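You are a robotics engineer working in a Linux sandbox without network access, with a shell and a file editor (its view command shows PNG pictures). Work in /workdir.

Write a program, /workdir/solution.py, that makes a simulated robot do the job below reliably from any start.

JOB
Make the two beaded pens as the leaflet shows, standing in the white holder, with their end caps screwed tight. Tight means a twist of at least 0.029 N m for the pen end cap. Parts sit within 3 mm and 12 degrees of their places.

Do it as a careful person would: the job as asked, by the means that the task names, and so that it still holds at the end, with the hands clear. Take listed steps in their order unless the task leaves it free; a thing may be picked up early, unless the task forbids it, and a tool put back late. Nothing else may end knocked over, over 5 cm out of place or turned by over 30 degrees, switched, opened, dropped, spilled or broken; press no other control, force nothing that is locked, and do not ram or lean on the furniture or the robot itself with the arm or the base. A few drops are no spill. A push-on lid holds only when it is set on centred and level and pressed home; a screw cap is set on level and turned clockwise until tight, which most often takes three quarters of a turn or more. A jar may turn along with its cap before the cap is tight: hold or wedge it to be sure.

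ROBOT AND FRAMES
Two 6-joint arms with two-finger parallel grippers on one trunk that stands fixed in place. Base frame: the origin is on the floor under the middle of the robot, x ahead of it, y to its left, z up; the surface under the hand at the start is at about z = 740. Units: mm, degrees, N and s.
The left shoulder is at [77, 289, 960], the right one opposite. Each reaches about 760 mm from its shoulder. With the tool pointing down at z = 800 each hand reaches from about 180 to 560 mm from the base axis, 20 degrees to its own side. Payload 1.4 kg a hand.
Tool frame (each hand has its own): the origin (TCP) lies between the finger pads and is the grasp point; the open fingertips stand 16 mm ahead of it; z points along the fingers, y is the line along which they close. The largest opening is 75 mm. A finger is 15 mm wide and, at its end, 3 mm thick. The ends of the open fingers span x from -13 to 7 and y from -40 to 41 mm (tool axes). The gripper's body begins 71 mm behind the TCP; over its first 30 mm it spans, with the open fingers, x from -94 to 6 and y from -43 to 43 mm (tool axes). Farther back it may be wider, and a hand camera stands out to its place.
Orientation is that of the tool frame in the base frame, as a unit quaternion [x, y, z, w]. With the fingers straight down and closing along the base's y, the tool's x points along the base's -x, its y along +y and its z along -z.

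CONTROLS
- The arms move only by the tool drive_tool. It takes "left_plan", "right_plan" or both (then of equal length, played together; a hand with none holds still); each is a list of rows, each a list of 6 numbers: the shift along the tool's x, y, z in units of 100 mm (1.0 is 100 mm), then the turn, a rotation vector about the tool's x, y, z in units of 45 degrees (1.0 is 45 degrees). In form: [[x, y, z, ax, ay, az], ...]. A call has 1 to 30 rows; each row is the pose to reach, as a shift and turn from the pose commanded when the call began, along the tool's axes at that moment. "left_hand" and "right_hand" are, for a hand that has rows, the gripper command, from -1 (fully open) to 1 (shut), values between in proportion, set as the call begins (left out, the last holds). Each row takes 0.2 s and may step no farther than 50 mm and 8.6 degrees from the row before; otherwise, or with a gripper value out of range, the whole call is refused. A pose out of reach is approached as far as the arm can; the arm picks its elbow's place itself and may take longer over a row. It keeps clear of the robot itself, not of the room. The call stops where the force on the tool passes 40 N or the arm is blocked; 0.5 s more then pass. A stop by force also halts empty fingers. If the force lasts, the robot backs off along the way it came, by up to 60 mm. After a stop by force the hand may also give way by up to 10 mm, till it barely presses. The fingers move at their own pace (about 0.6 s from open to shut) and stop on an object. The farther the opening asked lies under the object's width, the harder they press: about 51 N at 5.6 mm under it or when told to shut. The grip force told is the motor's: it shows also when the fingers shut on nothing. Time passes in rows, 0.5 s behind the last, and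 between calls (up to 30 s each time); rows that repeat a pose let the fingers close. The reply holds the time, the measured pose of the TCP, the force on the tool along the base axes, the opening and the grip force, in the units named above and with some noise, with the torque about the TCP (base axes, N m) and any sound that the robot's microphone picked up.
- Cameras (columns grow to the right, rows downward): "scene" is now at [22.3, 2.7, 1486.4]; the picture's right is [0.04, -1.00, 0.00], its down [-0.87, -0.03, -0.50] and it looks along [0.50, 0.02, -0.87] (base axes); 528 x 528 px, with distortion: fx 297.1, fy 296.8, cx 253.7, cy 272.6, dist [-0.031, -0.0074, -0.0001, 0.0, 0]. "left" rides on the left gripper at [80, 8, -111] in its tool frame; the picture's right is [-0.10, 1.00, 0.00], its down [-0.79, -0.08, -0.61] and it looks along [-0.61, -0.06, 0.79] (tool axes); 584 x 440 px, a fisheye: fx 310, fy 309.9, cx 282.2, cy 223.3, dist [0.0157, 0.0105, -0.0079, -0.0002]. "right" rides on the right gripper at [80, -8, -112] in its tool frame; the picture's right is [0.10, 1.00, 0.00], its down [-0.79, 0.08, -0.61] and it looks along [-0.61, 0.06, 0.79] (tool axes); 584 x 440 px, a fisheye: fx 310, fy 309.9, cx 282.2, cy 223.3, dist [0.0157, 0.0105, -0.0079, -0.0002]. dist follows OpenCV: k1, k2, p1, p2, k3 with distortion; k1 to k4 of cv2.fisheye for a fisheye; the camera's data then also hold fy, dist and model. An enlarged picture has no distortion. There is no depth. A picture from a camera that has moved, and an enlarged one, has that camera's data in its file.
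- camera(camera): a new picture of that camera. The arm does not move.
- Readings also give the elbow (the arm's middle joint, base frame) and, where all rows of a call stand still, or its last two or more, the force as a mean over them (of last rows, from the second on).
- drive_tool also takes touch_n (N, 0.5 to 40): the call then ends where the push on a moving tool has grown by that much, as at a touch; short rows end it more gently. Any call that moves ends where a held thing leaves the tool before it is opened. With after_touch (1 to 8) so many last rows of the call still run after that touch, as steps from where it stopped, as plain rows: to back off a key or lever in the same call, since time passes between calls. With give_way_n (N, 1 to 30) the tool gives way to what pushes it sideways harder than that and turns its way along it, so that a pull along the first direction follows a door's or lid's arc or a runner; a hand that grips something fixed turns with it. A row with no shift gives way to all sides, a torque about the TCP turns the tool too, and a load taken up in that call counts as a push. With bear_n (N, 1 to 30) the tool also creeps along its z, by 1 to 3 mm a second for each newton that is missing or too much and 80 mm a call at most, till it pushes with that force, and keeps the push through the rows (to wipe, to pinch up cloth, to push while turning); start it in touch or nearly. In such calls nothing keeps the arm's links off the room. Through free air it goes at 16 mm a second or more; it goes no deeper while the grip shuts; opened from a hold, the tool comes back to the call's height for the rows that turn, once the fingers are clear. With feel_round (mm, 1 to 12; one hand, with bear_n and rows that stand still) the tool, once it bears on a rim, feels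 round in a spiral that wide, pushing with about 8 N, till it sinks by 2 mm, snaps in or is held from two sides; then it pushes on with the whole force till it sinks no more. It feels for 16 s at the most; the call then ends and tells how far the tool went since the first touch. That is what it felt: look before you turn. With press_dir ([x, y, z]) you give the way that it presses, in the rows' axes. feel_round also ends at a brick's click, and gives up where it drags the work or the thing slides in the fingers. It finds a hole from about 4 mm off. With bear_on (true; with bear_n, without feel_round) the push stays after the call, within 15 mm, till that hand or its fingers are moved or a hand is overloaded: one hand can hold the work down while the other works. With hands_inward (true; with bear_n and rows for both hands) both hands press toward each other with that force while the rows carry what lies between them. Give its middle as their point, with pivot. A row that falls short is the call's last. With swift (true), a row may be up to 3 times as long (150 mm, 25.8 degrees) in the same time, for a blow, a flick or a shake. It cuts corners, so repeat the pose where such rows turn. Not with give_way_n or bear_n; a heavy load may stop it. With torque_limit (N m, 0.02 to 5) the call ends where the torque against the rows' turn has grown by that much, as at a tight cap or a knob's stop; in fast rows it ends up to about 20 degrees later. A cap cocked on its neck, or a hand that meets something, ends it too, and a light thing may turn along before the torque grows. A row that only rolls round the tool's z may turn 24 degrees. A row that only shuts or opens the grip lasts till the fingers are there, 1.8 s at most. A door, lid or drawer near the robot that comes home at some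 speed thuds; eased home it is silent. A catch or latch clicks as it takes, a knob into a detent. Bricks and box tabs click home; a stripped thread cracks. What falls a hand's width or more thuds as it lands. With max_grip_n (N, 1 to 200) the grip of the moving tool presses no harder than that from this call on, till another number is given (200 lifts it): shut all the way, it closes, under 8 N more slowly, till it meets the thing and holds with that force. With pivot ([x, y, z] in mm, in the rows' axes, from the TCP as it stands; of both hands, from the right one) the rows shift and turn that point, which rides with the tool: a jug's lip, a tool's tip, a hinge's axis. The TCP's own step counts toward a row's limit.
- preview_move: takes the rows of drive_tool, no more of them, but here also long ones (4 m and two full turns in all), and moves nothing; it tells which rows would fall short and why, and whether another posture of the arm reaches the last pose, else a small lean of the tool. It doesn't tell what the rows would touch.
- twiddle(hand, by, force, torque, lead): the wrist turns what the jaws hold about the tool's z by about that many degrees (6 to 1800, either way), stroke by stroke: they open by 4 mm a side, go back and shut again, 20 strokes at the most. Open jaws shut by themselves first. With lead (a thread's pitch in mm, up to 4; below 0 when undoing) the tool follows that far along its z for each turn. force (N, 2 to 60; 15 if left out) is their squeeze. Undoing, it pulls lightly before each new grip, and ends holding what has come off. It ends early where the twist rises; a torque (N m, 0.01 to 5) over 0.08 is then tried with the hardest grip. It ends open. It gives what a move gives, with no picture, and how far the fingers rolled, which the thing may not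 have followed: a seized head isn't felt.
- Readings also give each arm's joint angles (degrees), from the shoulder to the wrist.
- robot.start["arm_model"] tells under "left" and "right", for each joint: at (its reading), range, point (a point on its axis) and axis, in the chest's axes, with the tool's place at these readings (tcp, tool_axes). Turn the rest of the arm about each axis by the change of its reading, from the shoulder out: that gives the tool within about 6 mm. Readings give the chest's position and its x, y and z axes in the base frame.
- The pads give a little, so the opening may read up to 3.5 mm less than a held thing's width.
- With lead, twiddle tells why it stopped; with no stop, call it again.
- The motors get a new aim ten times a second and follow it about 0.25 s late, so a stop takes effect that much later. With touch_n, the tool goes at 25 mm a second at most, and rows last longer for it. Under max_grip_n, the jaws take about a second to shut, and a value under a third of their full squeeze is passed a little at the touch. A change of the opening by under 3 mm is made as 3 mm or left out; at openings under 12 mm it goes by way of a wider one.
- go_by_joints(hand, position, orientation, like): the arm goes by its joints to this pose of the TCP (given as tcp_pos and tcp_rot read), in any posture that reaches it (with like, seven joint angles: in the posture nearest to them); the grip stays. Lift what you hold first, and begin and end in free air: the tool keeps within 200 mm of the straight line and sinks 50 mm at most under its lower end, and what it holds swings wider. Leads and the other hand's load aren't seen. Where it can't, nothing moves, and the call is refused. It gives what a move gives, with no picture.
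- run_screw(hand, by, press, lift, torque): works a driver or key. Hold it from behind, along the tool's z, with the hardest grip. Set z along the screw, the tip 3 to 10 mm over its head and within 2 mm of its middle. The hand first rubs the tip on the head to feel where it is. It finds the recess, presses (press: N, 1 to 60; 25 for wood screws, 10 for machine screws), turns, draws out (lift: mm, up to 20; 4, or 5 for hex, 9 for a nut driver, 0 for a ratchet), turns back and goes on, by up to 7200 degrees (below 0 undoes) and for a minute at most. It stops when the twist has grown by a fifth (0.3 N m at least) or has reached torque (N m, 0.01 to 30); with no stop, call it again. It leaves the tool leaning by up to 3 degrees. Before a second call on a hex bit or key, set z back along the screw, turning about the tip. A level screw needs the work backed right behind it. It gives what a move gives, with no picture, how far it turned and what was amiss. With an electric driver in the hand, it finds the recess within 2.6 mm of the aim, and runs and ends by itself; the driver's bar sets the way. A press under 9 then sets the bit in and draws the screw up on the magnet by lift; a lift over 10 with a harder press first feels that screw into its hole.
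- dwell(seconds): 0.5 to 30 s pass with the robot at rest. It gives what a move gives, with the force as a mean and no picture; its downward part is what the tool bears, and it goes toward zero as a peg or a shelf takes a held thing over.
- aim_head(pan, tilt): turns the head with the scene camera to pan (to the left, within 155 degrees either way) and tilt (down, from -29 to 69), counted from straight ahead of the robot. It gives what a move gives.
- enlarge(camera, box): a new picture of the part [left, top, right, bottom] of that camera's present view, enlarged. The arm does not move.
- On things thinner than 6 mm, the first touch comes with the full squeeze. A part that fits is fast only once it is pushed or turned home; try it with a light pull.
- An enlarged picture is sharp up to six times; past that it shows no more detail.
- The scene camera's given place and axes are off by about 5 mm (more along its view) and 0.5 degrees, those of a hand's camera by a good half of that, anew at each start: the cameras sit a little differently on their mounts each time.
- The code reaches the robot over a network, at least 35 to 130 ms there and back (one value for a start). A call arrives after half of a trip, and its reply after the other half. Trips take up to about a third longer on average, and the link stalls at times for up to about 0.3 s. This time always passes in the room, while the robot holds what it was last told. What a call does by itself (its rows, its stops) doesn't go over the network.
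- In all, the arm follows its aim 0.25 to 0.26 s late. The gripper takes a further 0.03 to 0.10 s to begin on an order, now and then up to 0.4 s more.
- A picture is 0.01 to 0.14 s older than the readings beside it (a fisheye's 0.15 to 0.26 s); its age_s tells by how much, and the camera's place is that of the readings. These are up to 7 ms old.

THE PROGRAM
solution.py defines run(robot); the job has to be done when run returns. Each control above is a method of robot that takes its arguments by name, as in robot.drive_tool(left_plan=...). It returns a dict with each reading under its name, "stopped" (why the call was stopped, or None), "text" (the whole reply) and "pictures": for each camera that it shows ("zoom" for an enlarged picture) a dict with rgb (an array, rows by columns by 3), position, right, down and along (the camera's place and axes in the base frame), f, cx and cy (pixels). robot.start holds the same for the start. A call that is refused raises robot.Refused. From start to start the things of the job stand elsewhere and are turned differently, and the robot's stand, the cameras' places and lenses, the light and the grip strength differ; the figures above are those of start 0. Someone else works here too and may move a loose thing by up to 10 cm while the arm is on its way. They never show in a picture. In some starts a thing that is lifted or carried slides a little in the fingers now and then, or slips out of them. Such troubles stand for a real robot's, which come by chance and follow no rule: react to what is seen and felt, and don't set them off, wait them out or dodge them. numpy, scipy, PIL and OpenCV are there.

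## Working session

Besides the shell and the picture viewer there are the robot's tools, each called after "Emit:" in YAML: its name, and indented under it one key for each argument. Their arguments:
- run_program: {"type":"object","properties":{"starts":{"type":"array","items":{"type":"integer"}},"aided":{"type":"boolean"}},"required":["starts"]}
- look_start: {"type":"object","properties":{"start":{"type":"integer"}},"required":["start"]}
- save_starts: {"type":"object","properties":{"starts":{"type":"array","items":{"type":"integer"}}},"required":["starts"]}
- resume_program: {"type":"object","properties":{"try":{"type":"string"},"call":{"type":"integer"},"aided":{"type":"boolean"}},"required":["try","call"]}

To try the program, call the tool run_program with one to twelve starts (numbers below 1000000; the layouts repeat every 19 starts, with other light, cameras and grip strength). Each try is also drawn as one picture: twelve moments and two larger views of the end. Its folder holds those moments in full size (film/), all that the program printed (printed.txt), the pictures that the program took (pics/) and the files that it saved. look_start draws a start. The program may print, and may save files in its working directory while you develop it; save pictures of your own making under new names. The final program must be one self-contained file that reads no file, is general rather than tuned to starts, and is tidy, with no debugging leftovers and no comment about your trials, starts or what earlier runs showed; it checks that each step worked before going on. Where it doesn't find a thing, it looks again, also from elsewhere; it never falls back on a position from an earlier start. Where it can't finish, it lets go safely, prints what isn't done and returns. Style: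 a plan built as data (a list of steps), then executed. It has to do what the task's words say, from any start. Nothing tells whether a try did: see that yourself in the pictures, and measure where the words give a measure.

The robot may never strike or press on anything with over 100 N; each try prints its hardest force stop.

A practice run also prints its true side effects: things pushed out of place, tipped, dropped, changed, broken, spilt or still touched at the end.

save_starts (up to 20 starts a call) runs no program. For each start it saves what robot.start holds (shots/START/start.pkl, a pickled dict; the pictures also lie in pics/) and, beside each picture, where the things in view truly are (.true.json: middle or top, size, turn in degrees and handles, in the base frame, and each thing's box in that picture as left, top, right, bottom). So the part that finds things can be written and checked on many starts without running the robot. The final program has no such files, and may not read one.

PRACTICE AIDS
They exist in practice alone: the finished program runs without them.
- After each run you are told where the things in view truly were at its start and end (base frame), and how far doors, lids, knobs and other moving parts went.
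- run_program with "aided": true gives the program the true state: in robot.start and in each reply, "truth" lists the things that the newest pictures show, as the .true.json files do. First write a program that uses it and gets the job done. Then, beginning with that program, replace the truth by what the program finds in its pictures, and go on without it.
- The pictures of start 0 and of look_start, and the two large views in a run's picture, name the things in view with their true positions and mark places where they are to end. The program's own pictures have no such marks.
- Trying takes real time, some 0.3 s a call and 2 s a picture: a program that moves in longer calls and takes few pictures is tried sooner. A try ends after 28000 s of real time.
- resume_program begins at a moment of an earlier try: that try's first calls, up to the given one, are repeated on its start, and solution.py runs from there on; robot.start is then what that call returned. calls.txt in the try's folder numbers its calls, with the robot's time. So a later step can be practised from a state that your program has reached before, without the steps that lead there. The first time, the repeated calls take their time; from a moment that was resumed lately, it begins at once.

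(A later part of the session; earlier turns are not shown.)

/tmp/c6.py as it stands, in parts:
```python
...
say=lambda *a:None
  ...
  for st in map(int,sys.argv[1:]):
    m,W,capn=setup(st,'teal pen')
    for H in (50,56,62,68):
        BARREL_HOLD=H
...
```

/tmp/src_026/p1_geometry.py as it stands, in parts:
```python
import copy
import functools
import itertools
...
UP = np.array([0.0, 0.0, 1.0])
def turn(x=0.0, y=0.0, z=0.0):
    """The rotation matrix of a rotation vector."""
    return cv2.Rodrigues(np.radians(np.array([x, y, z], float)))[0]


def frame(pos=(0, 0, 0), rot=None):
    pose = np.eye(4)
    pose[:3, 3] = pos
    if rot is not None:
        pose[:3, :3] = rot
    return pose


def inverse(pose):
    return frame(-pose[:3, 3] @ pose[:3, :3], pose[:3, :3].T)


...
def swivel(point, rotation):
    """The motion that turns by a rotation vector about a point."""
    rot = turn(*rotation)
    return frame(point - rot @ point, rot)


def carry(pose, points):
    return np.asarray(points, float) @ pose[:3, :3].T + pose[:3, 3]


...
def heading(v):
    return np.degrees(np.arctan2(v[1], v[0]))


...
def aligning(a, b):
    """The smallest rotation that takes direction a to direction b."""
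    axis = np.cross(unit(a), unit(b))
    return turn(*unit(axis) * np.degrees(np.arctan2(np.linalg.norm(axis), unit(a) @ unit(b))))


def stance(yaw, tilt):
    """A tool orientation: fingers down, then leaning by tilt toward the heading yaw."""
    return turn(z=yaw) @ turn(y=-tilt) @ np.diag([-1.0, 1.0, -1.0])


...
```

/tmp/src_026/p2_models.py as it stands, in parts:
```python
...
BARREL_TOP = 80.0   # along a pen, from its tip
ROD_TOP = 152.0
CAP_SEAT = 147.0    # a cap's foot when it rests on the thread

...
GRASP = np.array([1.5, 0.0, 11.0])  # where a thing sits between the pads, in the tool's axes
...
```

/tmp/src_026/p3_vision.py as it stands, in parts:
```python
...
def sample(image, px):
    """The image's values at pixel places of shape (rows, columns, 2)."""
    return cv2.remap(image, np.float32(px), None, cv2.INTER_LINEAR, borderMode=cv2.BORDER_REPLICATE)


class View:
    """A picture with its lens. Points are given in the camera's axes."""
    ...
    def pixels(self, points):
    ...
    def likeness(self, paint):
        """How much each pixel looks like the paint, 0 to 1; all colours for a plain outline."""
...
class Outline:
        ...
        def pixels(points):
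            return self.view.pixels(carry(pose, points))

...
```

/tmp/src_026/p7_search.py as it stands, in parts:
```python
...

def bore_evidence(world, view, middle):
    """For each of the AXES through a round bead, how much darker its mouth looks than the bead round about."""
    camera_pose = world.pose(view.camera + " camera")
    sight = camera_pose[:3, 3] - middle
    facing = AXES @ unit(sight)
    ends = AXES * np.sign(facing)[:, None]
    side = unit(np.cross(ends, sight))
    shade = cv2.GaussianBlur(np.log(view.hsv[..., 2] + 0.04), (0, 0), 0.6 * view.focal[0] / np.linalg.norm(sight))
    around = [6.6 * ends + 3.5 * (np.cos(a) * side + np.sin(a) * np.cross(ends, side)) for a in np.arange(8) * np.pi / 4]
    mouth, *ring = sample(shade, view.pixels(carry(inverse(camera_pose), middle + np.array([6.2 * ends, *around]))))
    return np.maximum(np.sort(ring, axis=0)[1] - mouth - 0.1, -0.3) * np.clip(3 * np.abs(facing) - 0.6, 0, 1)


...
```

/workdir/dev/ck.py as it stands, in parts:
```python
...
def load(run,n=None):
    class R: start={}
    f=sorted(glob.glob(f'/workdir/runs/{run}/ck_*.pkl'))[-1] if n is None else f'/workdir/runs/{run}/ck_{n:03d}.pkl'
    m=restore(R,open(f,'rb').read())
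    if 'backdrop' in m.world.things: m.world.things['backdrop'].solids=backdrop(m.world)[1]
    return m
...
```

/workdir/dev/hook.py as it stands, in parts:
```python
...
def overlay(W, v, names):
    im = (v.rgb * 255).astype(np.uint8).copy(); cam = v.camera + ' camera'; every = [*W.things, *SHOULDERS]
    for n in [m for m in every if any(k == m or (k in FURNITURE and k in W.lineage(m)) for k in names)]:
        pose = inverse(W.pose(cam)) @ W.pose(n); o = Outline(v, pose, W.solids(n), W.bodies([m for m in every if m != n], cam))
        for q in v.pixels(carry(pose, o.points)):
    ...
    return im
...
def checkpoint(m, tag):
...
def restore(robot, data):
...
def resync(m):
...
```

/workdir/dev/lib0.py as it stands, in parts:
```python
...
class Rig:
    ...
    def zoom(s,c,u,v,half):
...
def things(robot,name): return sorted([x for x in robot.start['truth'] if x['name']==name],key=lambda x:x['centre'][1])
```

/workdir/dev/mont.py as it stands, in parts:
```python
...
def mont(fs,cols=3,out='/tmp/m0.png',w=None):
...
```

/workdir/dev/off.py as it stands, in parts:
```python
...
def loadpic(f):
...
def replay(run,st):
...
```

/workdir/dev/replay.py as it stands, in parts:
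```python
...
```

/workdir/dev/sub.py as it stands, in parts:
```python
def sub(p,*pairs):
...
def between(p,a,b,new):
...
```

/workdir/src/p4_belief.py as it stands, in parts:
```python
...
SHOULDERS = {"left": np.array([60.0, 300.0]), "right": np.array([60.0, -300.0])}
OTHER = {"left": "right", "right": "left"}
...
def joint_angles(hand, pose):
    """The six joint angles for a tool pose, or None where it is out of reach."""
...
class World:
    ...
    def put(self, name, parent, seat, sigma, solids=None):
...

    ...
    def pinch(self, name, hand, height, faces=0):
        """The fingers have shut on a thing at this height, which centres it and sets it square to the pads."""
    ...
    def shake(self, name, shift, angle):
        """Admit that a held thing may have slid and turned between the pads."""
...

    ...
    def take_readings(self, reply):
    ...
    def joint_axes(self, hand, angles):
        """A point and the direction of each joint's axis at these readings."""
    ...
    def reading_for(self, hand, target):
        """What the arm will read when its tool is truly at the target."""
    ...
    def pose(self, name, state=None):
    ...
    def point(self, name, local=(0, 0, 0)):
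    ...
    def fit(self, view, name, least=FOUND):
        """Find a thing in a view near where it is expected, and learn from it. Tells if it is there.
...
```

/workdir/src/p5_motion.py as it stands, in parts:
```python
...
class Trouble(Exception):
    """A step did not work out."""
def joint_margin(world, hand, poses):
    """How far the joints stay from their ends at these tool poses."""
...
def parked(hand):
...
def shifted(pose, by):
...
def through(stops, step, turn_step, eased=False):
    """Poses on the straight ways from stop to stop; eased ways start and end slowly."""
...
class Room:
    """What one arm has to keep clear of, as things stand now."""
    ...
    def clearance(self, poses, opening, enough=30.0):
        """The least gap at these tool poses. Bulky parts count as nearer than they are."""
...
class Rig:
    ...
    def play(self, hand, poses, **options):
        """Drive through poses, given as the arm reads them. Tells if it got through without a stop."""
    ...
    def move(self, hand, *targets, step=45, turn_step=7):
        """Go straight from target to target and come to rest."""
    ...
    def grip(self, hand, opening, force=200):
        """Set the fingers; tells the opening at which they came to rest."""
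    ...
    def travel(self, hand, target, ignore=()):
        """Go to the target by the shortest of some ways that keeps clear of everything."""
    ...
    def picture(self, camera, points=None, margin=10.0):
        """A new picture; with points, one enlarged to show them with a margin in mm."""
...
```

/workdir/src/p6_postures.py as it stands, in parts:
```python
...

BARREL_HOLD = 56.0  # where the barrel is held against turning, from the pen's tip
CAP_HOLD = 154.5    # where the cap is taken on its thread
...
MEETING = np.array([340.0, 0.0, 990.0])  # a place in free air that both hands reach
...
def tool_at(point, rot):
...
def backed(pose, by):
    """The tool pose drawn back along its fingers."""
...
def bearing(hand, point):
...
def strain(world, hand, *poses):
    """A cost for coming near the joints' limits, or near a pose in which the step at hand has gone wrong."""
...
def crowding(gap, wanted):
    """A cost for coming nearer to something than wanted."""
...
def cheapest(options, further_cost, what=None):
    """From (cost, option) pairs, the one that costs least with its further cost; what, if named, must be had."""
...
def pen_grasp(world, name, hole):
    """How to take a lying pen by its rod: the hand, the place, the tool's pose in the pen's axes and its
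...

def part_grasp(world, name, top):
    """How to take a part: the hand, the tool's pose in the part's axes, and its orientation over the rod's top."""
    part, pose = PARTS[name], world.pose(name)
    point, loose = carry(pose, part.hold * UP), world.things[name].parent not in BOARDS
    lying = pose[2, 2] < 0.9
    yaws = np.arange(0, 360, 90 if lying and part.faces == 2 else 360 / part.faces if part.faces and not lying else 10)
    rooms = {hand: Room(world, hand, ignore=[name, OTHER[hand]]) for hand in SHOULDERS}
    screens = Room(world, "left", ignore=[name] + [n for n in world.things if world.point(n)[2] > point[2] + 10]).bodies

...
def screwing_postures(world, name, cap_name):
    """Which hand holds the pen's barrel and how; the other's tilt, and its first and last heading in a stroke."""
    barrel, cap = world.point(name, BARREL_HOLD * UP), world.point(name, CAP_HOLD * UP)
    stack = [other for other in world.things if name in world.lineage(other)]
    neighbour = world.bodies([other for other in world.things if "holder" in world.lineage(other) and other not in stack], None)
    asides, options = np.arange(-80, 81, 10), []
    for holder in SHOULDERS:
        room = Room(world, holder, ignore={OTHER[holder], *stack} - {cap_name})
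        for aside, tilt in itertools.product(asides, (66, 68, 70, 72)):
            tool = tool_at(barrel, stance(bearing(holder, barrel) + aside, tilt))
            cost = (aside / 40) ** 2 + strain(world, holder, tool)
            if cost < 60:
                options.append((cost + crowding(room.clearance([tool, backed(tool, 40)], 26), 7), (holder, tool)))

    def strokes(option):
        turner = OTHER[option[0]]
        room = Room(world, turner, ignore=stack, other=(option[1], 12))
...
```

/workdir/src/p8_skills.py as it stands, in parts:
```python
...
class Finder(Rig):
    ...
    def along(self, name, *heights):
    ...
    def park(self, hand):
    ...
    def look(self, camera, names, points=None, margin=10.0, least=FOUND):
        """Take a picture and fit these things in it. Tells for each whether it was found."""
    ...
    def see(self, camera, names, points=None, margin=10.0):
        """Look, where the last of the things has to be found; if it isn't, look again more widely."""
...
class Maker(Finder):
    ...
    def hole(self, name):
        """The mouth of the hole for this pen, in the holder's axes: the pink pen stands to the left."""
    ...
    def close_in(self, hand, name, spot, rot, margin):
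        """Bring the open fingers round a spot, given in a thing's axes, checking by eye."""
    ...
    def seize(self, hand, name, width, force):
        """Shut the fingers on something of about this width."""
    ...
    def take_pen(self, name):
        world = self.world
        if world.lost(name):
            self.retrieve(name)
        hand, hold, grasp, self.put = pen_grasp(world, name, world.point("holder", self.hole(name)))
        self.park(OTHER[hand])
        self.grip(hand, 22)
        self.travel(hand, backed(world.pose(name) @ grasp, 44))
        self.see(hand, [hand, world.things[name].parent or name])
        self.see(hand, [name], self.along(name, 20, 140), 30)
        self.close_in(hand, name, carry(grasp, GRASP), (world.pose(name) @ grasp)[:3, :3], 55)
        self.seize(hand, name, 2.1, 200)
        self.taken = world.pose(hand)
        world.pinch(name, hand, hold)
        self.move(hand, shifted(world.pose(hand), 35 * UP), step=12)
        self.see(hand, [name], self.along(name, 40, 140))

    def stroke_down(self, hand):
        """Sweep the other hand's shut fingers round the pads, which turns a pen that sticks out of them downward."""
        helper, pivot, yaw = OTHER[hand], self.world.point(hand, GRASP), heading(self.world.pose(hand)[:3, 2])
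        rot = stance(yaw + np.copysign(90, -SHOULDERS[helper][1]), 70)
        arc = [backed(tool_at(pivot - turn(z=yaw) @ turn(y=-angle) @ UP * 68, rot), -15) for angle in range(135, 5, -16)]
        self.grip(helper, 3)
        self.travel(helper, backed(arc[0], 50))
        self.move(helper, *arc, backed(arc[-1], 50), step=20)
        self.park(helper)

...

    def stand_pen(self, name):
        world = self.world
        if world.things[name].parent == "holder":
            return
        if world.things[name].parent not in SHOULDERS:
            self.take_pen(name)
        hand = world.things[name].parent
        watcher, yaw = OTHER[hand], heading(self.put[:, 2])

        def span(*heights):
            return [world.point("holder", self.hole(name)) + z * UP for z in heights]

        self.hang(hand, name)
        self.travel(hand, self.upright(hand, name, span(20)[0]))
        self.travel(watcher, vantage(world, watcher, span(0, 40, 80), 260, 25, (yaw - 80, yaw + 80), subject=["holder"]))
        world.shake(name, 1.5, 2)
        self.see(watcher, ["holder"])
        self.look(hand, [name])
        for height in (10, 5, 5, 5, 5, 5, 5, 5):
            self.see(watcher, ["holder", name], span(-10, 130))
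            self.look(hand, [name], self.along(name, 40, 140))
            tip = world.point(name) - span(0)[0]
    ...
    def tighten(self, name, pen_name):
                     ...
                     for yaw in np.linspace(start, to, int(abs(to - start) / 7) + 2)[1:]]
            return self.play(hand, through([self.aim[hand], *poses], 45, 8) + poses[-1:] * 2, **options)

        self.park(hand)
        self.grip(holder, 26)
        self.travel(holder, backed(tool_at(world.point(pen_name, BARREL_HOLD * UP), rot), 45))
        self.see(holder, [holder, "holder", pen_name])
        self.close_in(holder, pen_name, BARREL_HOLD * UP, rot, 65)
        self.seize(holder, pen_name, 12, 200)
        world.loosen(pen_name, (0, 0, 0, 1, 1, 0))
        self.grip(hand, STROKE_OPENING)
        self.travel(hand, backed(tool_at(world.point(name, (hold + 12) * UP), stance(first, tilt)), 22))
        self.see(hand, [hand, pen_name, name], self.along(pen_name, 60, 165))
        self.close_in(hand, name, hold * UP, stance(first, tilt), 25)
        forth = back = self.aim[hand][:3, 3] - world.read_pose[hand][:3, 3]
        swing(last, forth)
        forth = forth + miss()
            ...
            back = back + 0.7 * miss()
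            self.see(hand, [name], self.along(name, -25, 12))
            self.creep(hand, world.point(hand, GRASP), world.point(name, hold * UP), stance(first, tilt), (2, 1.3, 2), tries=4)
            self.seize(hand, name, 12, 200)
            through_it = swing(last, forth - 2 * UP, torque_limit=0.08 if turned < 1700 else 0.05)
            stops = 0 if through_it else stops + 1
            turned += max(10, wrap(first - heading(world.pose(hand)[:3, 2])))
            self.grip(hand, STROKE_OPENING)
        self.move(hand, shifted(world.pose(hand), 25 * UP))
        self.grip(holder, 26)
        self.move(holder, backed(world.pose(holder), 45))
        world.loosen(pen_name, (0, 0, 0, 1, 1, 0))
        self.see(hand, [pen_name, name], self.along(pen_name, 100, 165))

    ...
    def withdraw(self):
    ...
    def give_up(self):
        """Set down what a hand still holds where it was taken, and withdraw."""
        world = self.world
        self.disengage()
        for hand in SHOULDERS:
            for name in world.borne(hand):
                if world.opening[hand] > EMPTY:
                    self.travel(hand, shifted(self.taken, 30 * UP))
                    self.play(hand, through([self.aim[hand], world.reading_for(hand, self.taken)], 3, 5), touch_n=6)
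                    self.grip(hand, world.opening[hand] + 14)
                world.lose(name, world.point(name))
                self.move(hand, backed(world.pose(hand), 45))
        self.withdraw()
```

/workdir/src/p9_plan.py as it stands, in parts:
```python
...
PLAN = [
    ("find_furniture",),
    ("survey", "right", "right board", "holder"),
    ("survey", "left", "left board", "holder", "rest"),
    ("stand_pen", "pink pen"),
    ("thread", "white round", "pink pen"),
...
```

```bash
cd /workdir; cat > /tmp/e2.py <<'E'
exec(open('/workdir/dev/sub.py').read())
sub('p6_postures.py',('for aside, tilt in itertools.product(asides, (66, 68, 70, 72)):','for aside, tilt in itertools.product(range(-80, 81, 5), range(64, 73, 2)):'),
 ('BARREL_HOLD = 56.0','BARREL_HOLD = 57.0'))
sub('p8_skills.py',('''        self.move(hand, shifted(world.pose(hand), 25 * UP))
        self.grip(holder, 26)''','''        self.move(hand, backed(shifted(world.pose(hand), 10 * UP), 22))
        self.grip(holder, 26)'''))
E
python3 /tmp/e2.py; sed -i 's/for H in (50,56,62,68)/for H in (57,)/' /tmp/c6.py; (time python3 /tmp/c6.py 6 7 5 0 1 2 3 8 9) > /tmp/o1 2>&1 & python3 /tmp/c6.py 4 10 13 18 11 12 14 15 16 17 > /tmp/o2; wait; cat /tmp/o1 /tmp/o2
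cat > dev/x10.py <<'E'
exec(open('/dev/null').read())
_co=carry_out
def carry_out(m,step,tr):
    r=_co(m,step,tr); checkpoint(m,' '.join(step)); return r
_T=Trouble.__init__
def _ti(s,*a): say('TROUBLE',*a); _T(s,*a)
Trouble.__init__=_ti
def main(robot):
    m=restore(robot,CK); W=m.world; name='teal pen'
    hand,hold,grasp,m.put=pen_grasp(W,name,W.point('holder',m.hole(name))); m.taken=W.pose(name)@grasp
    resync(m); m.aim=dict(W.read_pose); say(hand,hold)
    W.put(name,hand,inverse(backed(grasp,4)),np.zeros(6)); W.pinch(name,hand,hold)
    m.grip(hand,0)
    for step in PLAN[10:11]: print(step,carry_out(m,step,(Trouble,)))
E
python3 dev/build.py x10 runs/026_start90/ck_328.pkl
```

```text
6 cost 44 right H57 aside 25 tilt 70 gap 4 jm 44/42 | tilt 42 0..-50 gaps [10, 14, 15, 14, 14, 15, 15] jm 10
7 cost 34 right H57 aside 65 tilt 68 gap 4 jm 13/7 | tilt 50 20..-50 gaps [11, 11, 12, 12, 14, 16, 18] jm 13
5 cost 50 right H57 aside 10 tilt 68 gap 5 jm 40/37 | tilt 42 -20..-60 gaps [9, 11, 10, 10, 10, 11, 11] jm 10
0 cost 4 right H57 aside 50 tilt 70 gap 6 jm 29/25 | tilt 42 20..-60 gaps [15, 14, 15, 16, 18, 20, 22] jm 32
1 cost 3 right H57 aside 50 tilt 70 gap 7 jm 30/26 | tilt 42 20..-60 gaps [15, 14, 15, 16, 18, 20, 22] jm 38
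2 cost 7 right H57 aside 10 tilt 70 gap 7 jm 34/30 | tilt 34 -10..-70 gaps [14, 14, 13, 13, 13, 14, 15] jm 19
3 cost 3 right H57 aside 50 tilt 70 gap 7 jm 30/26 | tilt 42 20..-60 gaps [15, 14, 14, 15, 17, 19, 22] jm 25
8 cost 9 left H57 aside -50 tilt 70 gap 7 jm 15/26 | tilt 42 50..-10 gaps [18, 17, 15, 15, 14, 15, 14] jm 15
9 cost 3 right H57 aside 60 tilt 70 gap 7 jm 19/20 | tilt 34 30..-50 gaps [14, 14, 13, 13, 14, 17, 20] jm 23

real	2m14.898s
user	2m12.716s
sys	0m0.236s
4 cost 26 right H57 aside 25 tilt 70 gap 7 jm 42/40 | tilt 58 -10..-50 gaps [12, 16, 15, 15, 15, 15, 16] jm 13
10 cost 15 right H57 aside 65 tilt 70 gap 5 jm 20/16 | tilt 42 30..-40 gaps [14, 15, 14, 15, 16, 18, 20] jm 24
13 cost 31 right H57 aside 25 tilt 70 gap 6 jm 49/46 | tilt 58 -10..-50 gaps [12, 16, 15, 15, 15, 15, 16] jm 23
18 cost 23 right H57 aside 10 tilt 70 gap 6 jm 43/39 | tilt 42 -20..-60 gaps [12, 15, 15, 14, 14, 14, 15] jm 21
11 cost 7 right H57 aside 5 tilt 70 gap 7 jm 28/25 | tilt 34 -10..-70 gaps [13, 15, 14, 13, 13, 14, 15] jm 22
12 cost 3 right H57 aside 40 tilt 70 gap 7 jm 40/37 | tilt 42 10..-70 gaps [14, 14, 14, 15, 17, 19, 22] jm 21
14 cost 3 right H57 aside 30 tilt 70 gap 7 jm 45/45 | tilt 34 10..-70 gaps [14, 14, 13, 13, 14, 16, 19] jm 22
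15 cost 3 right H57 aside 45 tilt 70 gap 7 jm 36/32 | tilt 34 20..-60 gaps [13, 14, 13, 13, 14, 16, 19] jm 22
16 cost 2 right H57 aside 40 tilt 70 gap 7 jm 39/36 | tilt 34 20..-60 gaps [14, 14, 13, 13, 14, 16, 19] jm 28
17 cost 3 right H57 aside 60 tilt 70 gap 7 jm 23/21 | tilt 42 20..-60 gaps [15, 14, 15, 16, 18, 21, 22] jm 21
```

Emit:
resume_program:
  try: "runs/026_start90"
  call: 342
  aided: true

```text
start 90: the program ran to its end; ended at 792 s after 165 calls; force stops 0; side effects: bead pen teal is still touched; picture: runs/027_start90/film.png
truly, at the start (base frame, mm): pen holder middle [501.0, 84.0, 760.0], turned 45.0 degrees; beadable pen middle [323.0, 57.0, 764.0], turned -103.0 degrees; round bead middle [467.0, 305.0, 769.0], turned -98.0 degrees; faceted bead middle [460.0, -185.0, 769.0], turned -103.0 degrees; flower bead middle [400.0, 260.0, 774.0], turned -98.0 degrees; round bead middle [543.0, -92.0, 769.0], turned -103.0 degrees; beadable pen middle [366.0, 48.0, 764.0], turned -103.0 degrees; round bead middle [518.0, -199.0, 769.0], turned -103.0 degrees; star bead middle [485.0, -78.0, 774.0], turned -103.0 degrees; faceted bead middle [459.0, 251.0, 769.0], turned -98.0 degrees; round bead middle [415.0, 368.0, 769.0], turned -98.0 degrees; pen end cap middle [408.0, 314.0, 769.0], turned -98.0 degrees; pen end cap middle [531.0, -146.0, 769.0], turned -103.0 degrees; pin board middle [437.0, 309.0, 754.0], turned -98.0 degrees; pen rest middle [345.0, 55.0, 752.0], turned -103.0 degrees; cube bead middle [475.0, 360.0, 768.0], turned -98.0 degrees
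truly, at the end (base frame, mm): pen holder middle [502.0, 85.0, 760.0], turned 45.0 degrees; beadable pen middle [529.0, 112.0, 822.0], turned -28.0 degrees; round bead middle [530.0, 111.0, 833.0], turned -159.0 degrees; faceted bead middle [529.0, 111.0, 847.0], turned -73.0 degrees; flower bead middle [530.0, 110.0, 866.0], turned 143.0 degrees; round bead middle [529.0, 110.0, 885.0], turned -107.0 degrees; beadable pen middle [548.0, 0.0, 893.0], turned 89.0 degrees; round bead middle [518.0, -199.0, 769.0], turned -103.0 degrees; star bead middle [485.0, -78.0, 774.0], turned -103.0 degrees; faceted bead middle [459.0, 251.0, 769.0], turned -98.0 degrees; round bead middle [415.0, 368.0, 769.0], turned -98.0 degrees; pen end cap middle [529.0, 110.0, 898.0], turned 142.0 degrees; pen end cap middle [531.0, -146.0, 769.0], turned -103.0 degrees; heart bead middle [472.0, -132.0, 774.0], turned -103.0 degrees; pen rest middle [345.0, 55.0, 752.0], turned -102.0 degrees; pin board middle [501.0, -139.0, 754.0], turned -103.0 degrees
stand_pen / teal pen: the teal pen is not where it was
stand_pen / teal pen: the teal pen is not where it was
stand_pen / teal pen: the teal pen is not where it was
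stand_pen / teal pen: the teal pen is not where it was
stand_pen / teal pen: the teal pen is not where it was
stand_pen / teal pen: the teal pen is not where it was
('stand_pen', 'teal pen') False
```

```bash
cd /workdir; head -60 runs/027_start90/log.txt | cut -c1-220; ls runs/027_start90 | grep ov_ | head -20; python3 - <<'E'
import sys; sys.path.insert(0,'/workdir/dev')
from mont import mont
import glob
mont(sorted(glob.glob('/workdir/runs/027_start90/ov_*.jpg'))[:8],4,w=440)
E
```

```text
328  491.1 left 102
329  492.6 play left 3 {'max_grip_n': 200, 'left_hand': 1.0} at [463.3  66.9 924.8] err [ 0.2  0.  -0.2] 0.4 F [0.3, 0.6, -0.3] w 1.0 58.6  
329  492.6 == stand_pen teal pen
329  492.6 == hang left teal pen
329  492.6 == park right
330  494.6 play left 7  at [335.3   7.7 992.6] err [ 2.04  0.51 -2.49] 0.3 F [-0.3, -0.4, -0.1] w 1.0 58.9  
331  494.6    fit scene teal pen FAIL 0.12 [-15.14   1.28  -2.34  -0.08   4.32  -0.08]
331  494.6       held teal pen true-belief [ 46.  -53.4  -5.5] tilt true 66 belief 0
331  494.6 == stroke_down left
332  495.8 play right 1 {'max_grip_n': 200, 'right_hand': 0.92} at [ 358.2 -343.2 1069.1] err [-0.8 -0.1  0.8] 0.3 F [0.3, 1.0, 0.4] w 3.4 0.1  
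333  499.4 play right 15  at [ 344.3  -65.6 1054.3] err [ 0.4 -1.8  1.7] 0.5 F [0.0, -0.2, -0.1] w 3.4 0.1  
335  506.0 play right 27  at [319.1 -34.7 939.4] err [ 2.71 -0.03  2.19] 0.7 F [0.5, 0.3, -0.3] w 3.4 0.0  
335  506.0 == park right
336  509.6 play right 15  at [ 357.1 -341.4 1070.2] err [-0.03  0.38  0.25] 0.2 F [-1.5, 0.8, -0.5] w 3.4 0.0  
337  509.6    fit scene teal pen FAIL 0.41 [-41.66   9.73  -1.92   0.98  15.85   0.04]
337  509.6       held teal pen true-belief [ 42.8 -55.6  -9.1] tilt true 63 belief 2
337  509.6 == stroke_down left
338  510.5 play right 1 {'max_grip_n': 200, 'right_hand': 0.92} at [ 357.1 -341.4 1070.2] err [-0.02  0.27  0.18] 0.1 F [-1.0, 0.0, -0.4] w 3.4 0.2  
339  514.1 play right 15  at [ 335.7  -63.4 1041.9] err [ 0.64 -2.07  2.59] 0.7 F [-0.1, -0.8, -0.4] w 3.4 0.2  
341  520.6 play right 27  at [310.2 -33.7 922.6] err [ 2.15 -1.79 -1.18] 0.8 F [0.0, 0.9, -1.2] w 3.4 0.0  
341  520.6 == park right
342  525.2 play right 18  at [ 357.  -341.2 1069. ] err [-0.13  0.58 -0.95] 0.3 F [-0.3, -0.2, -0.5] w 3.4 0.0  
343  525.2    fit scene teal pen FAIL 0.26 [-53.09   2.27  -4.36  -1.82  19.67   0.06]
343  525.2       held teal pen true-belief [ 42.  -54.8 -10.6] tilt true 61 belief 2
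344  525.2    fit scene teal pen OK 0.53 [-57.08   6.37  -1.23   0.12  21.     0.05]
344  525.2       held teal pen true-belief [ 60.2 -78.3  -8.8] tilt true 61 belief 23
345  527.9 play left 8  at [473.1  59.9 914.6] err [-1.23  0.15  0.37] 0.5 F [-0.8, -0.1, 0.4] w 1.0 59.2  
346  531.6 play right 15  at [398.8 -14.  911. ] err [-1.16 -1.94 -0.37] 0.5 F [-1.7, 0.1, -0.5] w 3.4 0.0  
347  531.6    fit right holder OK 0.82 [-0.96  1.14 -2.69  0.02  0.52  0.18]
348  531.6    fit left teal pen FAIL 0.32 [ 2.93 -0.59 -2.29 -0.   -0.15  0.01]
348  531.6       held teal pen true-belief [ 77.3 -59.3  30.8] tilt true 84 belief 0
349  531.6    fit right holder OK 0.89 [ 1.74  0.67 -0.29  0.15 -0.18  0.1 ]
349  531.6    fit right teal pen FAIL 0.33 [ 4.9  -0.71 10.81  0.21 -2.55 -0.02]
349  531.6       held teal pen true-belief [ 77.2 -59.4  30.8] tilt true 84 belief 0
350  531.6    fit right holder OK 0.91 [ 0.28  0.2   0.01  0.04 -0.06  0.04]
350  531.6    fit right teal pen FAIL 0.33 [ 5.09 -0.22 10.6   0.19 -2.83 -0.03]
350  531.6       held teal pen true-belief [ 77.2 -59.4  30.8] tilt true 84 belief 0
350  531.6 TROUBLE the teal pen is not where it was
350  531.6 == recover teal pen
350  531.6 == disengage
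351  533.8 play left 1  at [473.5  60.6 914.6] err [-0.38  0.13  0.21] 0.1 F [0.0, 0.0, 0.4] w 1.0 58.7  
352  534.6 play right 1  at [398.6 -14.4 913. ] err [0.1 0.1 0. ] 0.0 F [-1.5, -1.4, -0.6] w 3.4 0.1  
353  536.5 play left 7  at [473.   61.5 949.6] err [-0.98  1.13 -4.79] 0.4 F [-0.5, -0.1, -1.3] w 1.0 59.0  
353  536.5 == find_furniture
353  536.5 == park left
354  540.3 play left 16  at [ 356.   340.5 1067. ] err [-1.16 -1.13 -2.98] 0.5 F [-0.3, 0.5, -0.7] w 1.0 59.6  
354  540.3 == park right
355  543.9 play right 15  at [ 359.  -340.2 1066.9] err [ 0.88  1.47 -1.32] 0.3 F [-0.4, 0.5, -0.7] w 3.4 0.1  
358  545.0 == find left board
359  545.0    fit scene left board OK 0.95 [ 3.62  5.23 -0.57 -0.07  0.01 -0.57]
359  545.0 == find right board
360  545.0    fit scene right board OK 0.94 [ 3.1  -3.51 -0.02 -0.01  0.   -0.66]
360  545.0 == find rest
361  545.0    fit scene rest OK 0.98 [-0.91  1.54  0.17 -0.24  0.1  -0.4 ]
361  545.0 == find holder
362  545.0    fit scene holder OK 0.74 [-1.78 -1.4  -1.11  0.26 -0.52 -0.73]
362  545.0 == stand_pen teal pen
362  545.0 == hang left teal pen
362  545.0 == park right
363  551.1 play left 16  at [333.8   9.4 995. ] err [ 0.56  2.22 -0.15] 0.5 F [-0.9, 1.2, -1.2] w 1.0 59.1  
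ov_331.jpg
ov_337.jpg
ov_343.jpg
ov_344.jpg
ov_347.jpg
ov_348.jpg
ov_349.jpg
ov_350.jpg
ov_359.jpg
ov_360.jpg
ov_361.jpg
ov_362.jpg
ov_364.jpg
ov_370.jpg
ov_376.jpg
ov_377.jpg
ov_385.jpg
ov_386.jpg
ov_387.jpg
ov_388.jpg
```

View /tmp/m0.png

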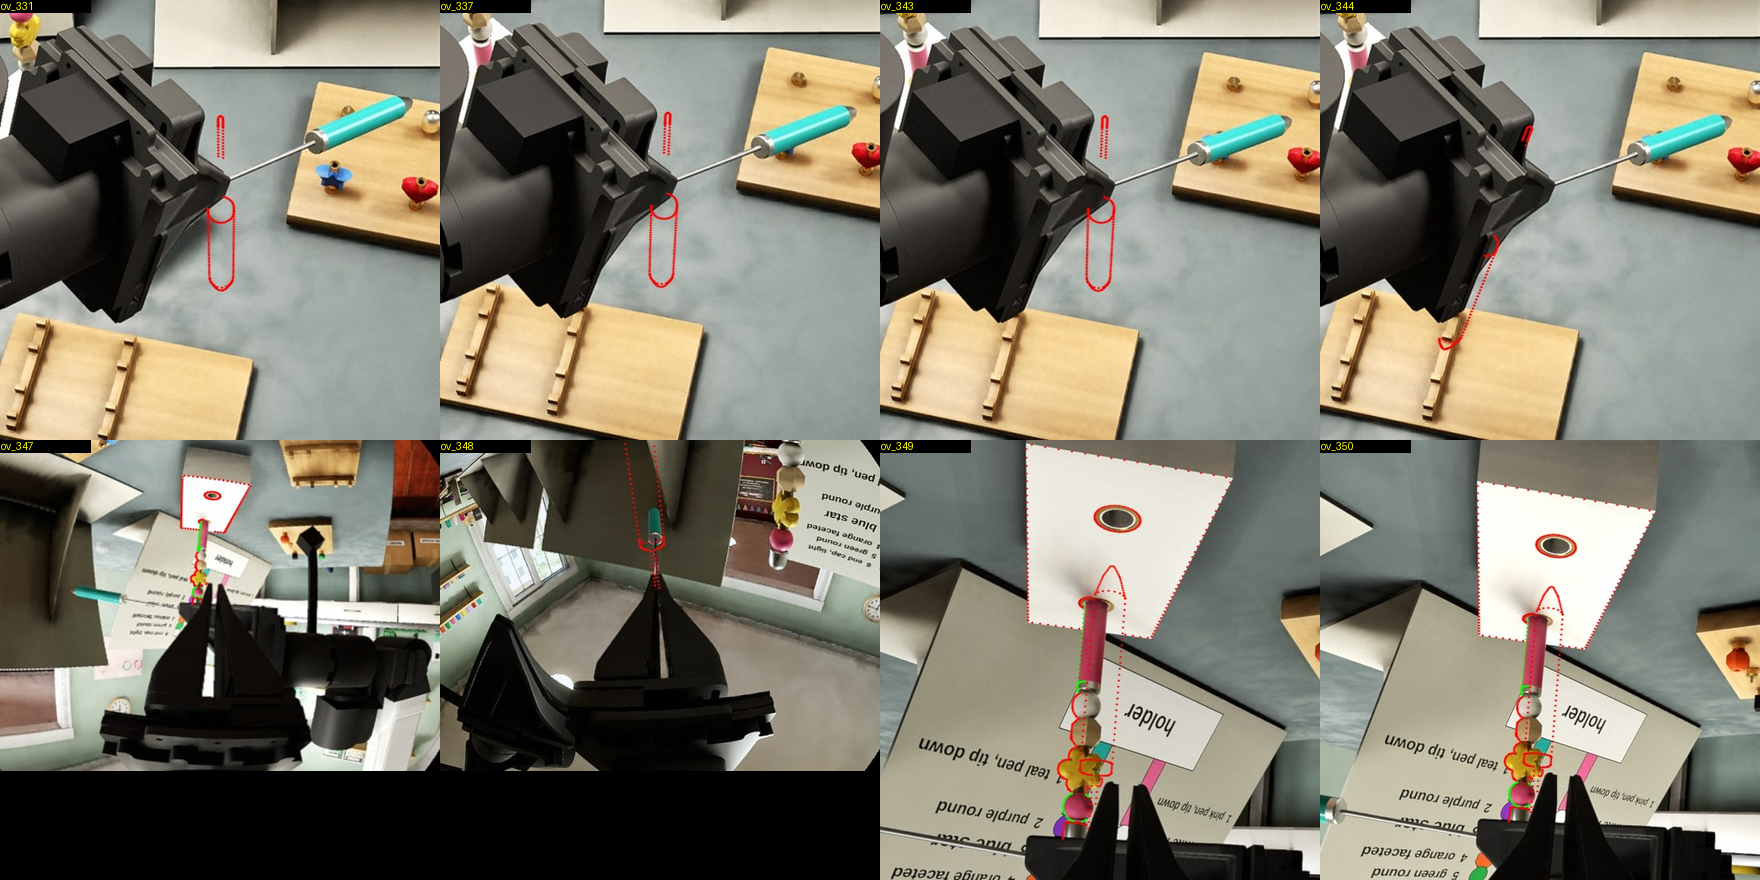

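```bash
cd /workdir; cat > /tmp/c7.py <<'E'
import pickle,numpy as np
from scipy.spatial.transform import Rotation
np.set_printoptions(precision=1,suppress=True,linewidth=200)
R=pickle.load(open('/workdir/runs/027_start90/rec.pkl','rb'))
for i,(nm,k,r) in enumerate(R[:22]):
    if nm!='drive_tool': continue
    z=Rotation.from_quat(r['left_tcp_rot']).as_matrix()[:,2]
    print(328+i,[x for x in k if 'plan' in x],len(k.get('left_plan',k.get('right_plan'))),'L',r['left_tcp_pos'],'tilt %.1f'%np.degrees(np.arccos(-z[2])),r['left_wrist_force'],r['left_wrist_torque'],'R',r['right_tcp_pos'],r['right_wrist_force'],[(t['centre'],t['tilt']) for t in r.get('truth',[]) if 'able pen' in t['name'] and t['centre'][2]>850])
E
python3 /tmp/c7.py; grep "held teal" runs/027_start90/log.txt | awk '{print $1,$(NF-2)}' | tr '\n' ';'
```

```text
329 ['left_plan'] 3 L [461.7, 52.5, 939.0] tilt 72.5 [0.3, 0.6, -0.3] [-0.01, 0.01, -0.02] R [352.9, -345.3, 1064.3] [0.4, 0.4, -0.6] [([531.0, 17.0, 889.0], 65)]
330 ['left_plan'] 7 L [330.9, -3.6, 1006.3] tilt 73.5 [-0.3, -0.4, -0.1] [0.03, 0.01, -0.01] R [352.9, -345.3, 1064.3] [1.0, -1.3, -0.2] [([388.0, -53.0, 956.0], 66)]
332 ['right_plan'] 1 L [330.9, -3.5, 1006.3] tilt 73.4 [0.5, -0.5, 0.2] [-0.01, 0.02, 0.02] R [352.1, -345.4, 1065.1] [0.3, 1.0, 0.4] [([388.0, -53.0, 956.0], 66)]
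333 ['right_plan'] 15 L [330.9, -3.5, 1006.2] tilt 73.4 [0.1, 0.2, -0.3] [0.02, -0.01, 0.02] R [345.4, -72.5, 1047.3] [0.0, -0.2, -0.1] [([387.0, -53.0, 956.0], 66)]
334 ['right_plan'] 24 L [317.2, 3.5, 980.0] tilt 67.7 [-1.3, 1.0, -0.8] [0.12, 0.15, -0.05] R [346.3, -32.9, 939.6] [2.8, 0.5, 0.4] [([366.0, -46.0, 922.0], 59)]
335 ['right_plan'] 3 L [323.1, -1.2, 992.1] tilt 71.0 [-0.1, 0.4, -1.1] [0.08, 0.05, -0.06] R [321.8, -41.2, 931.5] [0.5, 0.3, -0.3] [([375.0, -52.0, 938.0], 63)]
336 ['right_plan'] 15 L [323.5, -1.4, 993.0] tilt 71.2 [-0.5, -0.8, -0.5] [0.0, 0.05, -0.02] R [351.0, -343.5, 1066.2] [-1.5, 0.8, -0.5] [([376.0, -52.0, 939.0], 63)]
338 ['right_plan'] 1 L [323.5, -1.4, 993.2] tilt 71.2 [0.1, -0.5, -0.1] [0.04, 0.05, -0.03] R [351.0, -343.5, 1066.2] [-1.0, 0.0, -0.4] [([376.0, -52.0, 939.0], 63)]
339 ['right_plan'] 15 L [323.8, -1.4, 993.8] tilt 71.2 [-0.1, 0.6, -0.4] [0.02, -0.01, -0.03] R [337.0, -70.0, 1034.7] [-0.1, -0.8, -0.4] [([376.0, -52.0, 940.0], 63)]
340 ['right_plan'] 24 L [313.0, 5.5, 974.2] tilt 65.8 [-2.0, 2.1, -1.9] [0.17, 0.19, -0.08] R [344.2, -34.0, 926.8] [3.4, 0.5, 2.1] [([358.0, -42.0, 912.0], 56)]
341 ['right_plan'] 3 L [323.1, -2.0, 993.5] tilt 71.3 [-0.3, 1.1, -1.4] [0.05, 0.06, -0.02] R [313.0, -39.9, 914.6] [0.0, 0.9, -1.2] [([374.0, -52.0, 938.0], 61)]
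342 ['right_plan'] 18 L [323.3, -2.2, 994.5] tilt 71.3 [0.2, 0.3, -0.3] [0.02, 0.07, -0.01] R [350.9, -343.3, 1065.0] [-0.3, -0.2, -0.5] [([375.0, -52.0, 939.0], 61)]
345 ['left_plan'] 8 L [467.7, 46.6, 930.5] tilt 94.1 [-0.8, -0.1, 0.4] [0.01, 0.01, 0.04] R [350.9, -343.3, 1065.1] [0.4, -0.4, -0.3] [([547.0, 4.0, 907.0], 84)]
346 ['right_plan'] 15 L [467.8, 46.6, 930.5] tilt 94.1 [-0.8, -0.5, 0.4] [-0.01, 0.0, -0.02] R [400.0, -25.7, 905.5] [-1.7, 0.1, -0.5] [([547.0, 4.0, 907.0], 84)]
331 66;337 63;343 61;344 61;348 84;349 84;350 84;364 64;370 62;376 60;377 60;390 62;396 60;400 82;401 82;402 82;416 61;422 60;428 58;429 58;442 60;448 58;454 56;458 79;459 79;460 79;474 58;480 56;486 54;487 54;491 76;492 76;493 76;
```

```bash
cd /workdir; cat > /tmp/e3.py <<'E'
exec(open('/workdir/dev/sub.py').read())
between('p8_skills.py','    def stroke_down','    def stand_pen','''    def pass_on(self, name, hold, width):
        """The other hand takes over a held pen at this height on it."""
        world, giver = self.world, self.world.things[name].parent
        hand = OTHER[giver]
        tool = relay_grasp(world, hand, name, hold)
        self.grip(hand, width + 18)
        self.travel(hand, backed(tool, 45))
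        self.see(hand, [hand, name])
        self.close_in(hand, name, hold * UP, tool[:3, :3], 55)
        self.seize(hand, name, width, 200)
        world.pinch(name, hand, hold)
        self.grip(giver, world.opening[giver] + 18)
        self.move(giver, backed(world.pose(giver), 45))

    def hang(self, name):
        """Turn a held pen upright in free air. If it has swung or slid in the fingers, pass it over and back."""
        world = self.world
        for _ in range(5):
            hand = world.things[name].parent
            self.park(OTHER[hand])
            self.travel(hand, tool_at(MEETING, stance(bearing(hand, MEETING), 70)))
            world.shake(name, 1.5, 3)
            if not self.look("scene", [name], self.along(name, 0, 120), 30, least=0.6)[0]:
                trace_swing(world, self.picture("scene", [MEETING], 150), name)
                self.see("scene", [name], self.along(name, 0, ROD_TOP), 30)
            hold = carry(inverse(world.pose(name)), world.point(hand, GRASP))[2]
            if hold < BARREL_TOP:
                self.pass_on(name, 120, ROD_WIDTH)
            elif hold > ROD_TOP - 10 or not 55 < np.degrees(np.arccos(-world.pose(hand)[:3, 2] @ world.pose(name)[:3, 2])) < 96:
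                self.pass_on(name, 40, BARREL_WIDTH)
            else:
                return hand
        raise Trouble("the %s does not stay put in the fingers" % name)

''')
sub('p8_skills.py',
('''        hand = world.things[name].parent
        watcher, yaw = OTHER[hand], heading(self.put[:, 2])
''','''        hand = self.hang(name)
        watcher, yaw = OTHER[hand], heading(self.put[:, 2])
'''),
('''        self.hang(hand, name)
''',''),
('self.seize(hand, name, 2.1, 200)','self.seize(hand, name, ROD_WIDTH, 200)'),
('self.seize(holder, pen_name, 12, 200)','self.seize(holder, pen_name, BARREL_WIDTH, 200)'),
('''        """Set down what a hand still holds where it was taken, and withdraw."""''','''        """Set down what a hand still holds, if possible where it was taken, and withdraw."""'''),
('''                    self.travel(hand, shifted(self.taken, 30 * UP))
                    self.play(hand, through([self.aim[hand], world.reading_for(hand, self.taken)], 3, 5), touch_n=6)
''','''                    with contextlib.suppress(Trouble):
                        self.travel(hand, shifted(self.taken, 30 * UP))
                    down = shifted(self.aim[hand], (self.taken[2, 3] - world.point(hand)[2]) * UP)
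                    self.play(hand, through([self.aim[hand], down], 4, 5), touch_n=6)
'''))
sub('p1_geometry.py',('import copy\n','import contextlib\nimport copy\n'))
sub('p2_models.py',('''CAP_SEAT = 147.0''','''BARREL_WIDTH, ROD_WIDTH = 12.0, 2.1
CAP_SEAT = 147.0'''))
sub('p6_postures.py',('''def part_grasp(''','''def relay_grasp(world, hand, name, hold):
    """The tool pose in which a hand takes over a pen from the other one, at this height on it."""
    room, lean = Room(world, hand, ignore=[name]), aligning(UP, world.pose(name)[:3, 2])
    tools = [tool_at(world.point(name, hold * UP), lean @ stance(yaw, 70)) for yaw in range(0, 360, 10)]
    return cheapest([(strain(world, hand, tool, backed(tool, 45)), tool) for tool in tools],
                    lambda tool: crowding(room.clearance([tool, backed(tool, 45)], 30), 30), "taking over the " + name)[1]


def part_grasp('''))
sub('p7_search.py',('''def bore_evidence(''','''def trace_swing(world, view, name):
    """Search a view for a held pen's barrel, over the ways in which it may have swung and slid between the pads."""
    hand = world.things[name].parent
    tool = inverse(world.pose(view.camera + " camera")) @ world.pose(hand)
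    held = inverse(world.pose(hand)) @ world.pose(name)
    seats = [swivel(GRASP, (0, swing, 0)) @ held @ frame(-slide * UP)
             for swing in range(-120, 121, 3) for slide in range(-20, 61, 4)]
    like = cv2.GaussianBlur(view.likeness(name.split()[0]), (0, 0), 3 * view.focal[0] / np.linalg.norm(tool[:3, 3]))
    barrels = np.array([carry(tool @ seat, np.outer(range(16, 73, 8), UP)) for seat in seats])
    world.put(name, hand, seats[sample(like, view.pixels(barrels)).mean(1).argmax()], (0.4, 0.4, 0.4, 0.7, 0.7, 0.7))
    world.shake(name, 4, 4)


def bore_evidence('''))
E
python3 /tmp/e3.py; cat > /tmp/c8.py <<'E'
exec(open('/workdir/dev/replay.py').read())
m=load('026_start90',328); W=m.world; name='teal pen'
hand,hold,grasp,m.put=pen_grasp(W,name,W.point('holder',m.hole(name))); print(hold)
R=pickle.load(open('/workdir/runs/027_start90/rec.pkl','rb'))
W.take_readings(R[2][2]); m.aim=dict(W.read_pose)
W.put(name,hand,inverse(grasp),np.zeros(6)); W.pinch(name,hand,hold)
fs=sorted(glob.glob('/workdir/runs/027_start90/pics/*zoom.png')); print(fs[:3])
v=View('scene',loadpic(fs[0])); W.things['scene camera'].seat=v.read_pose
trace_swing(W,v,name); print(W.point(name,76*UP),m.lean(name)); print(W.fit(v,name)); print(W.point(name,76*UP),m.lean(name),carry(inverse(W.pose(name)), W.point(hand, GRASP)), 'true 388 -53 956, 66')
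cv2.imwrite('/tmp/m0.png',overlay(W,v,[name])[:,:,::-1])
base=W.pose('left')
for theta in (-30,-15,0,15,30,45,100,115):
  for hold in (100,120,145):
    W.put(name,'left',frame(GRASP,turn(y=theta)@turn(y=180))@frame(-hold*UP),np.zeros(6))
    t=relay_grasp(W,'right',name,40); print(theta,hold,'lean %.0f'%m.lean(name),'gap %.0f'%Room(W,'right',ignore=[name]).clearance([t,backed(t,45)],30),'jm %.0f'%joint_margin(W,'right',[t,backed(t,45)]),t[:3,3],t[:3,2])
W.put(name,'left',frame(GRASP,turn(y=70)@turn(y=180))@frame(-40*UP),np.zeros(6))
t=relay_grasp(W,'right',name,120); print('back','lean %.0f'%m.lean(name),'gap %.0f'%Room(W,'right',ignore=[name]).clearance([t,backed(t,45)],30),'jm %.0f'%joint_margin(W,'right',[t,backed(t,45)]),t[:3,3],t[:3,2])
E
python3 /tmp/c8.py
```

```text
102
['/workdir/runs/027_start90/pics/389_zoom.png', '/workdir/runs/027_start90/pics/396_zoom.png', '/workdir/runs/027_start90/pics/402_zoom.png']
[388.91 -49.52 953.01] 66.12360220668377
  0    0.0    fit scene teal pen OK 0.79 [-2.1   0.38  2.64 -0.5   1.05 -0.01]
True
[387.79 -47.37 953.21] 65.08094371548194 [  3.12  -0.99 150.71] true 388 -53 956, 66Traceback (most recent call last):
  File "/tmp/c8.py", line 15, in <module>
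    t=relay_grasp(W,'right',name,40); print(theta,hold,'lean %.0f'%m.lean(name),'gap %.0f'%Room(W,'right',ignore=[name]).clearance([t,backed(t,45)],30),'jm %.0f'%joint_margin(W,'right',[t,backed(t,45)]),t[:3,3],t[:3,2])
  File "/workdir/src/p6_postures.py", line 118, in relay_grasp
    return cheapest([(strain(world, hand, tool, backed(tool, 45)), tool) for tool in tools],
           ~~~~~~~~^^^^^^^^^^^^^^^^^^^^^^^^^^^^^^^^^^^^^^^^^^^^^^^^^^^^^^^^^^^^^^^^^^^^^^^^^
                    lambda tool: crowding(room.clearance([tool, backed(tool, 45)], 30), 30), "taking over the " + name)[1]
                    ^^^^^^^^^^^^^^^^^^^^^^^^^^^^^^^^^^^^^^^^^^^^^^^^^^^^^^^^^^^^^^^^^^^^^^^^^^^^^^^^^^^^^^^^^^^^^^^^^^^
  File "/workdir/src/p6_postures.py", line 55, in cheapest
    raise Trouble("no posture for " + what)
Trouble: no posture for taking over the teal pen
```

View /tmp/m0.png

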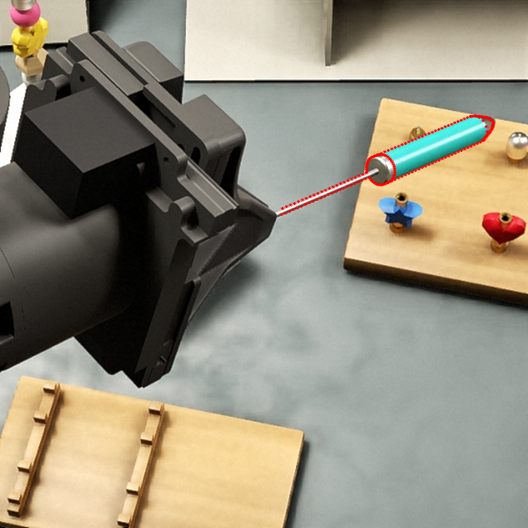

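```bash
cd /workdir; cat > /tmp/c8.py <<'E'
exec(open('/workdir/dev/replay.py').read())
m=load('026_start90',328); W=m.world; name='teal pen'
for h in SHOULDERS: W.state[W.slots[h+' joints']]=0
def at(h,p): W.read_pose[h]=p; W.axes[h]=W.joint_axes(h,joint_angles(h,p))
at('right',parked('right'))
for tilt in (70,45,30):
  at('left',tool_at(MEETING,stance(bearing('left',MEETING),tilt))); print('tilt',tilt,'jm',joint_margin(W,'left',[W.pose('left')]))
  for theta in (-30,-15,0,15,30,50,100,115):
   out=[]
   for hold in (95,120,145):
    W.put(name,'left',frame(GRASP,turn(y=theta)@turn(y=180))@frame(-hold*UP),np.zeros(6))
    try: t=relay_grasp(W,'right',name,40); out.append('gap %.0f jm %.0f'%(Room(W,'right',ignore=[name]).clearance([t,backed(t,45)],30),joint_margin(W,'right',[t,backed(t,45)])))
    except Trouble: out.append('none')
   print('  ',theta,'lean %.0f'%m.lean(name),out)
at('left',tool_at(MEETING,stance(bearing('left',MEETING),70)))
W.put(name,'left',frame(GRASP,turn(y=70)@turn(y=180))@frame(-40*UP),np.zeros(6))
t=relay_grasp(W,'right',name,120); print('back','lean %.0f'%m.lean(name),'gap %.0f'%Room(W,'right',ignore=[name]).clearance([t,backed(t,45)],30),'jm %.0f'%joint_margin(W,'right',[t,backed(t,45)]),t[:3,3],t[:3,2])
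E
python3 /tmp/c8.py
```

```text
tilt 70 jm 34.66379748729432
   -30 lean 100 ['none', 'none', 'gap 7 jm 13']
   -15 lean 85 ['none', 'gap 8 jm 2', 'gap 13 jm 14']
   0 lean 70 ['gap 1 jm 15', 'gap 10 jm 12', 'gap 14 jm 15']
   15 lean 55 ['gap 1 jm 21', 'gap 10 jm 18', 'gap 15 jm 38']
   30 lean 40 ['gap 9 jm 13', 'gap 15 jm 16', 'gap 19 jm 29']
   50 lean 20 ['gap 10 jm 39', 'gap 18 jm 37', 'gap 22 jm 14']
   100 lean 30 ['gap 8 jm 13', 'gap 15 jm 16', 'gap 19 jm 6']
   115 lean 45 ['gap 4 jm 13', 'gap 2 jm 15', 'none']
tilt 45 jm 62.15961003005113
   -30 lean 75 ['none', 'gap 6 jm 12', 'gap 14 jm 9']
   -15 lean 60 ['gap 2 jm 5', 'gap 8 jm 13', 'gap 16 jm 11']
   0 lean 45 ['gap 2 jm 17', 'gap 12 jm 15', 'gap 15 jm 12']
   15 lean 30 ['gap 1 jm 22', 'gap 10 jm 19', 'gap 17 jm 15']
   30 lean 15 ['gap 7 jm 39', 'gap 15 jm 27', 'gap 19 jm 24']
   50 lean 5 ['gap 10 jm 15', 'gap 18 jm 29', 'gap 20 jm 20']
   100 lean 55 ['gap 3 jm 12', 'gap 3 jm 14', 'gap 4 jm 13']
   115 lean 70 ['gap 2 jm 8', 'gap 5 jm 4', 'gap 4 jm 12']
tilt 30 jm 39.0494293255919
   -30 lean 60 ['gap 4 jm 5', 'gap 6 jm 13', 'gap 14 jm 11']
   -15 lean 45 ['gap 2 jm 17', 'gap 12 jm 15', 'gap 16 jm 12']
   0 lean 30 ['gap 2 jm 20', 'gap 12 jm 17', 'gap 17 jm 15']
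   15 lean 15 ['gap 1 jm 22', 'gap 10 jm 18', 'gap 15 jm 33']
   30 lean 0 ['gap 7 jm 34', 'gap 15 jm 24', 'gap 19 jm 21']
   50 lean 20 ['gap 10 jm 14', 'gap 18 jm 23', 'gap 20 jm 20']
   100 lean 70 ['gap 3 jm 8', 'gap 9 jm 4', 'gap 4 jm 12']
   115 lean 85 ['none', 'gap 2 jm 11', 'gap 4 jm 11']
back lean 0 gap 15 jm 20 [ 341.44   -9.31 1075.7 ] [-0.16  0.93 -0.34]
```

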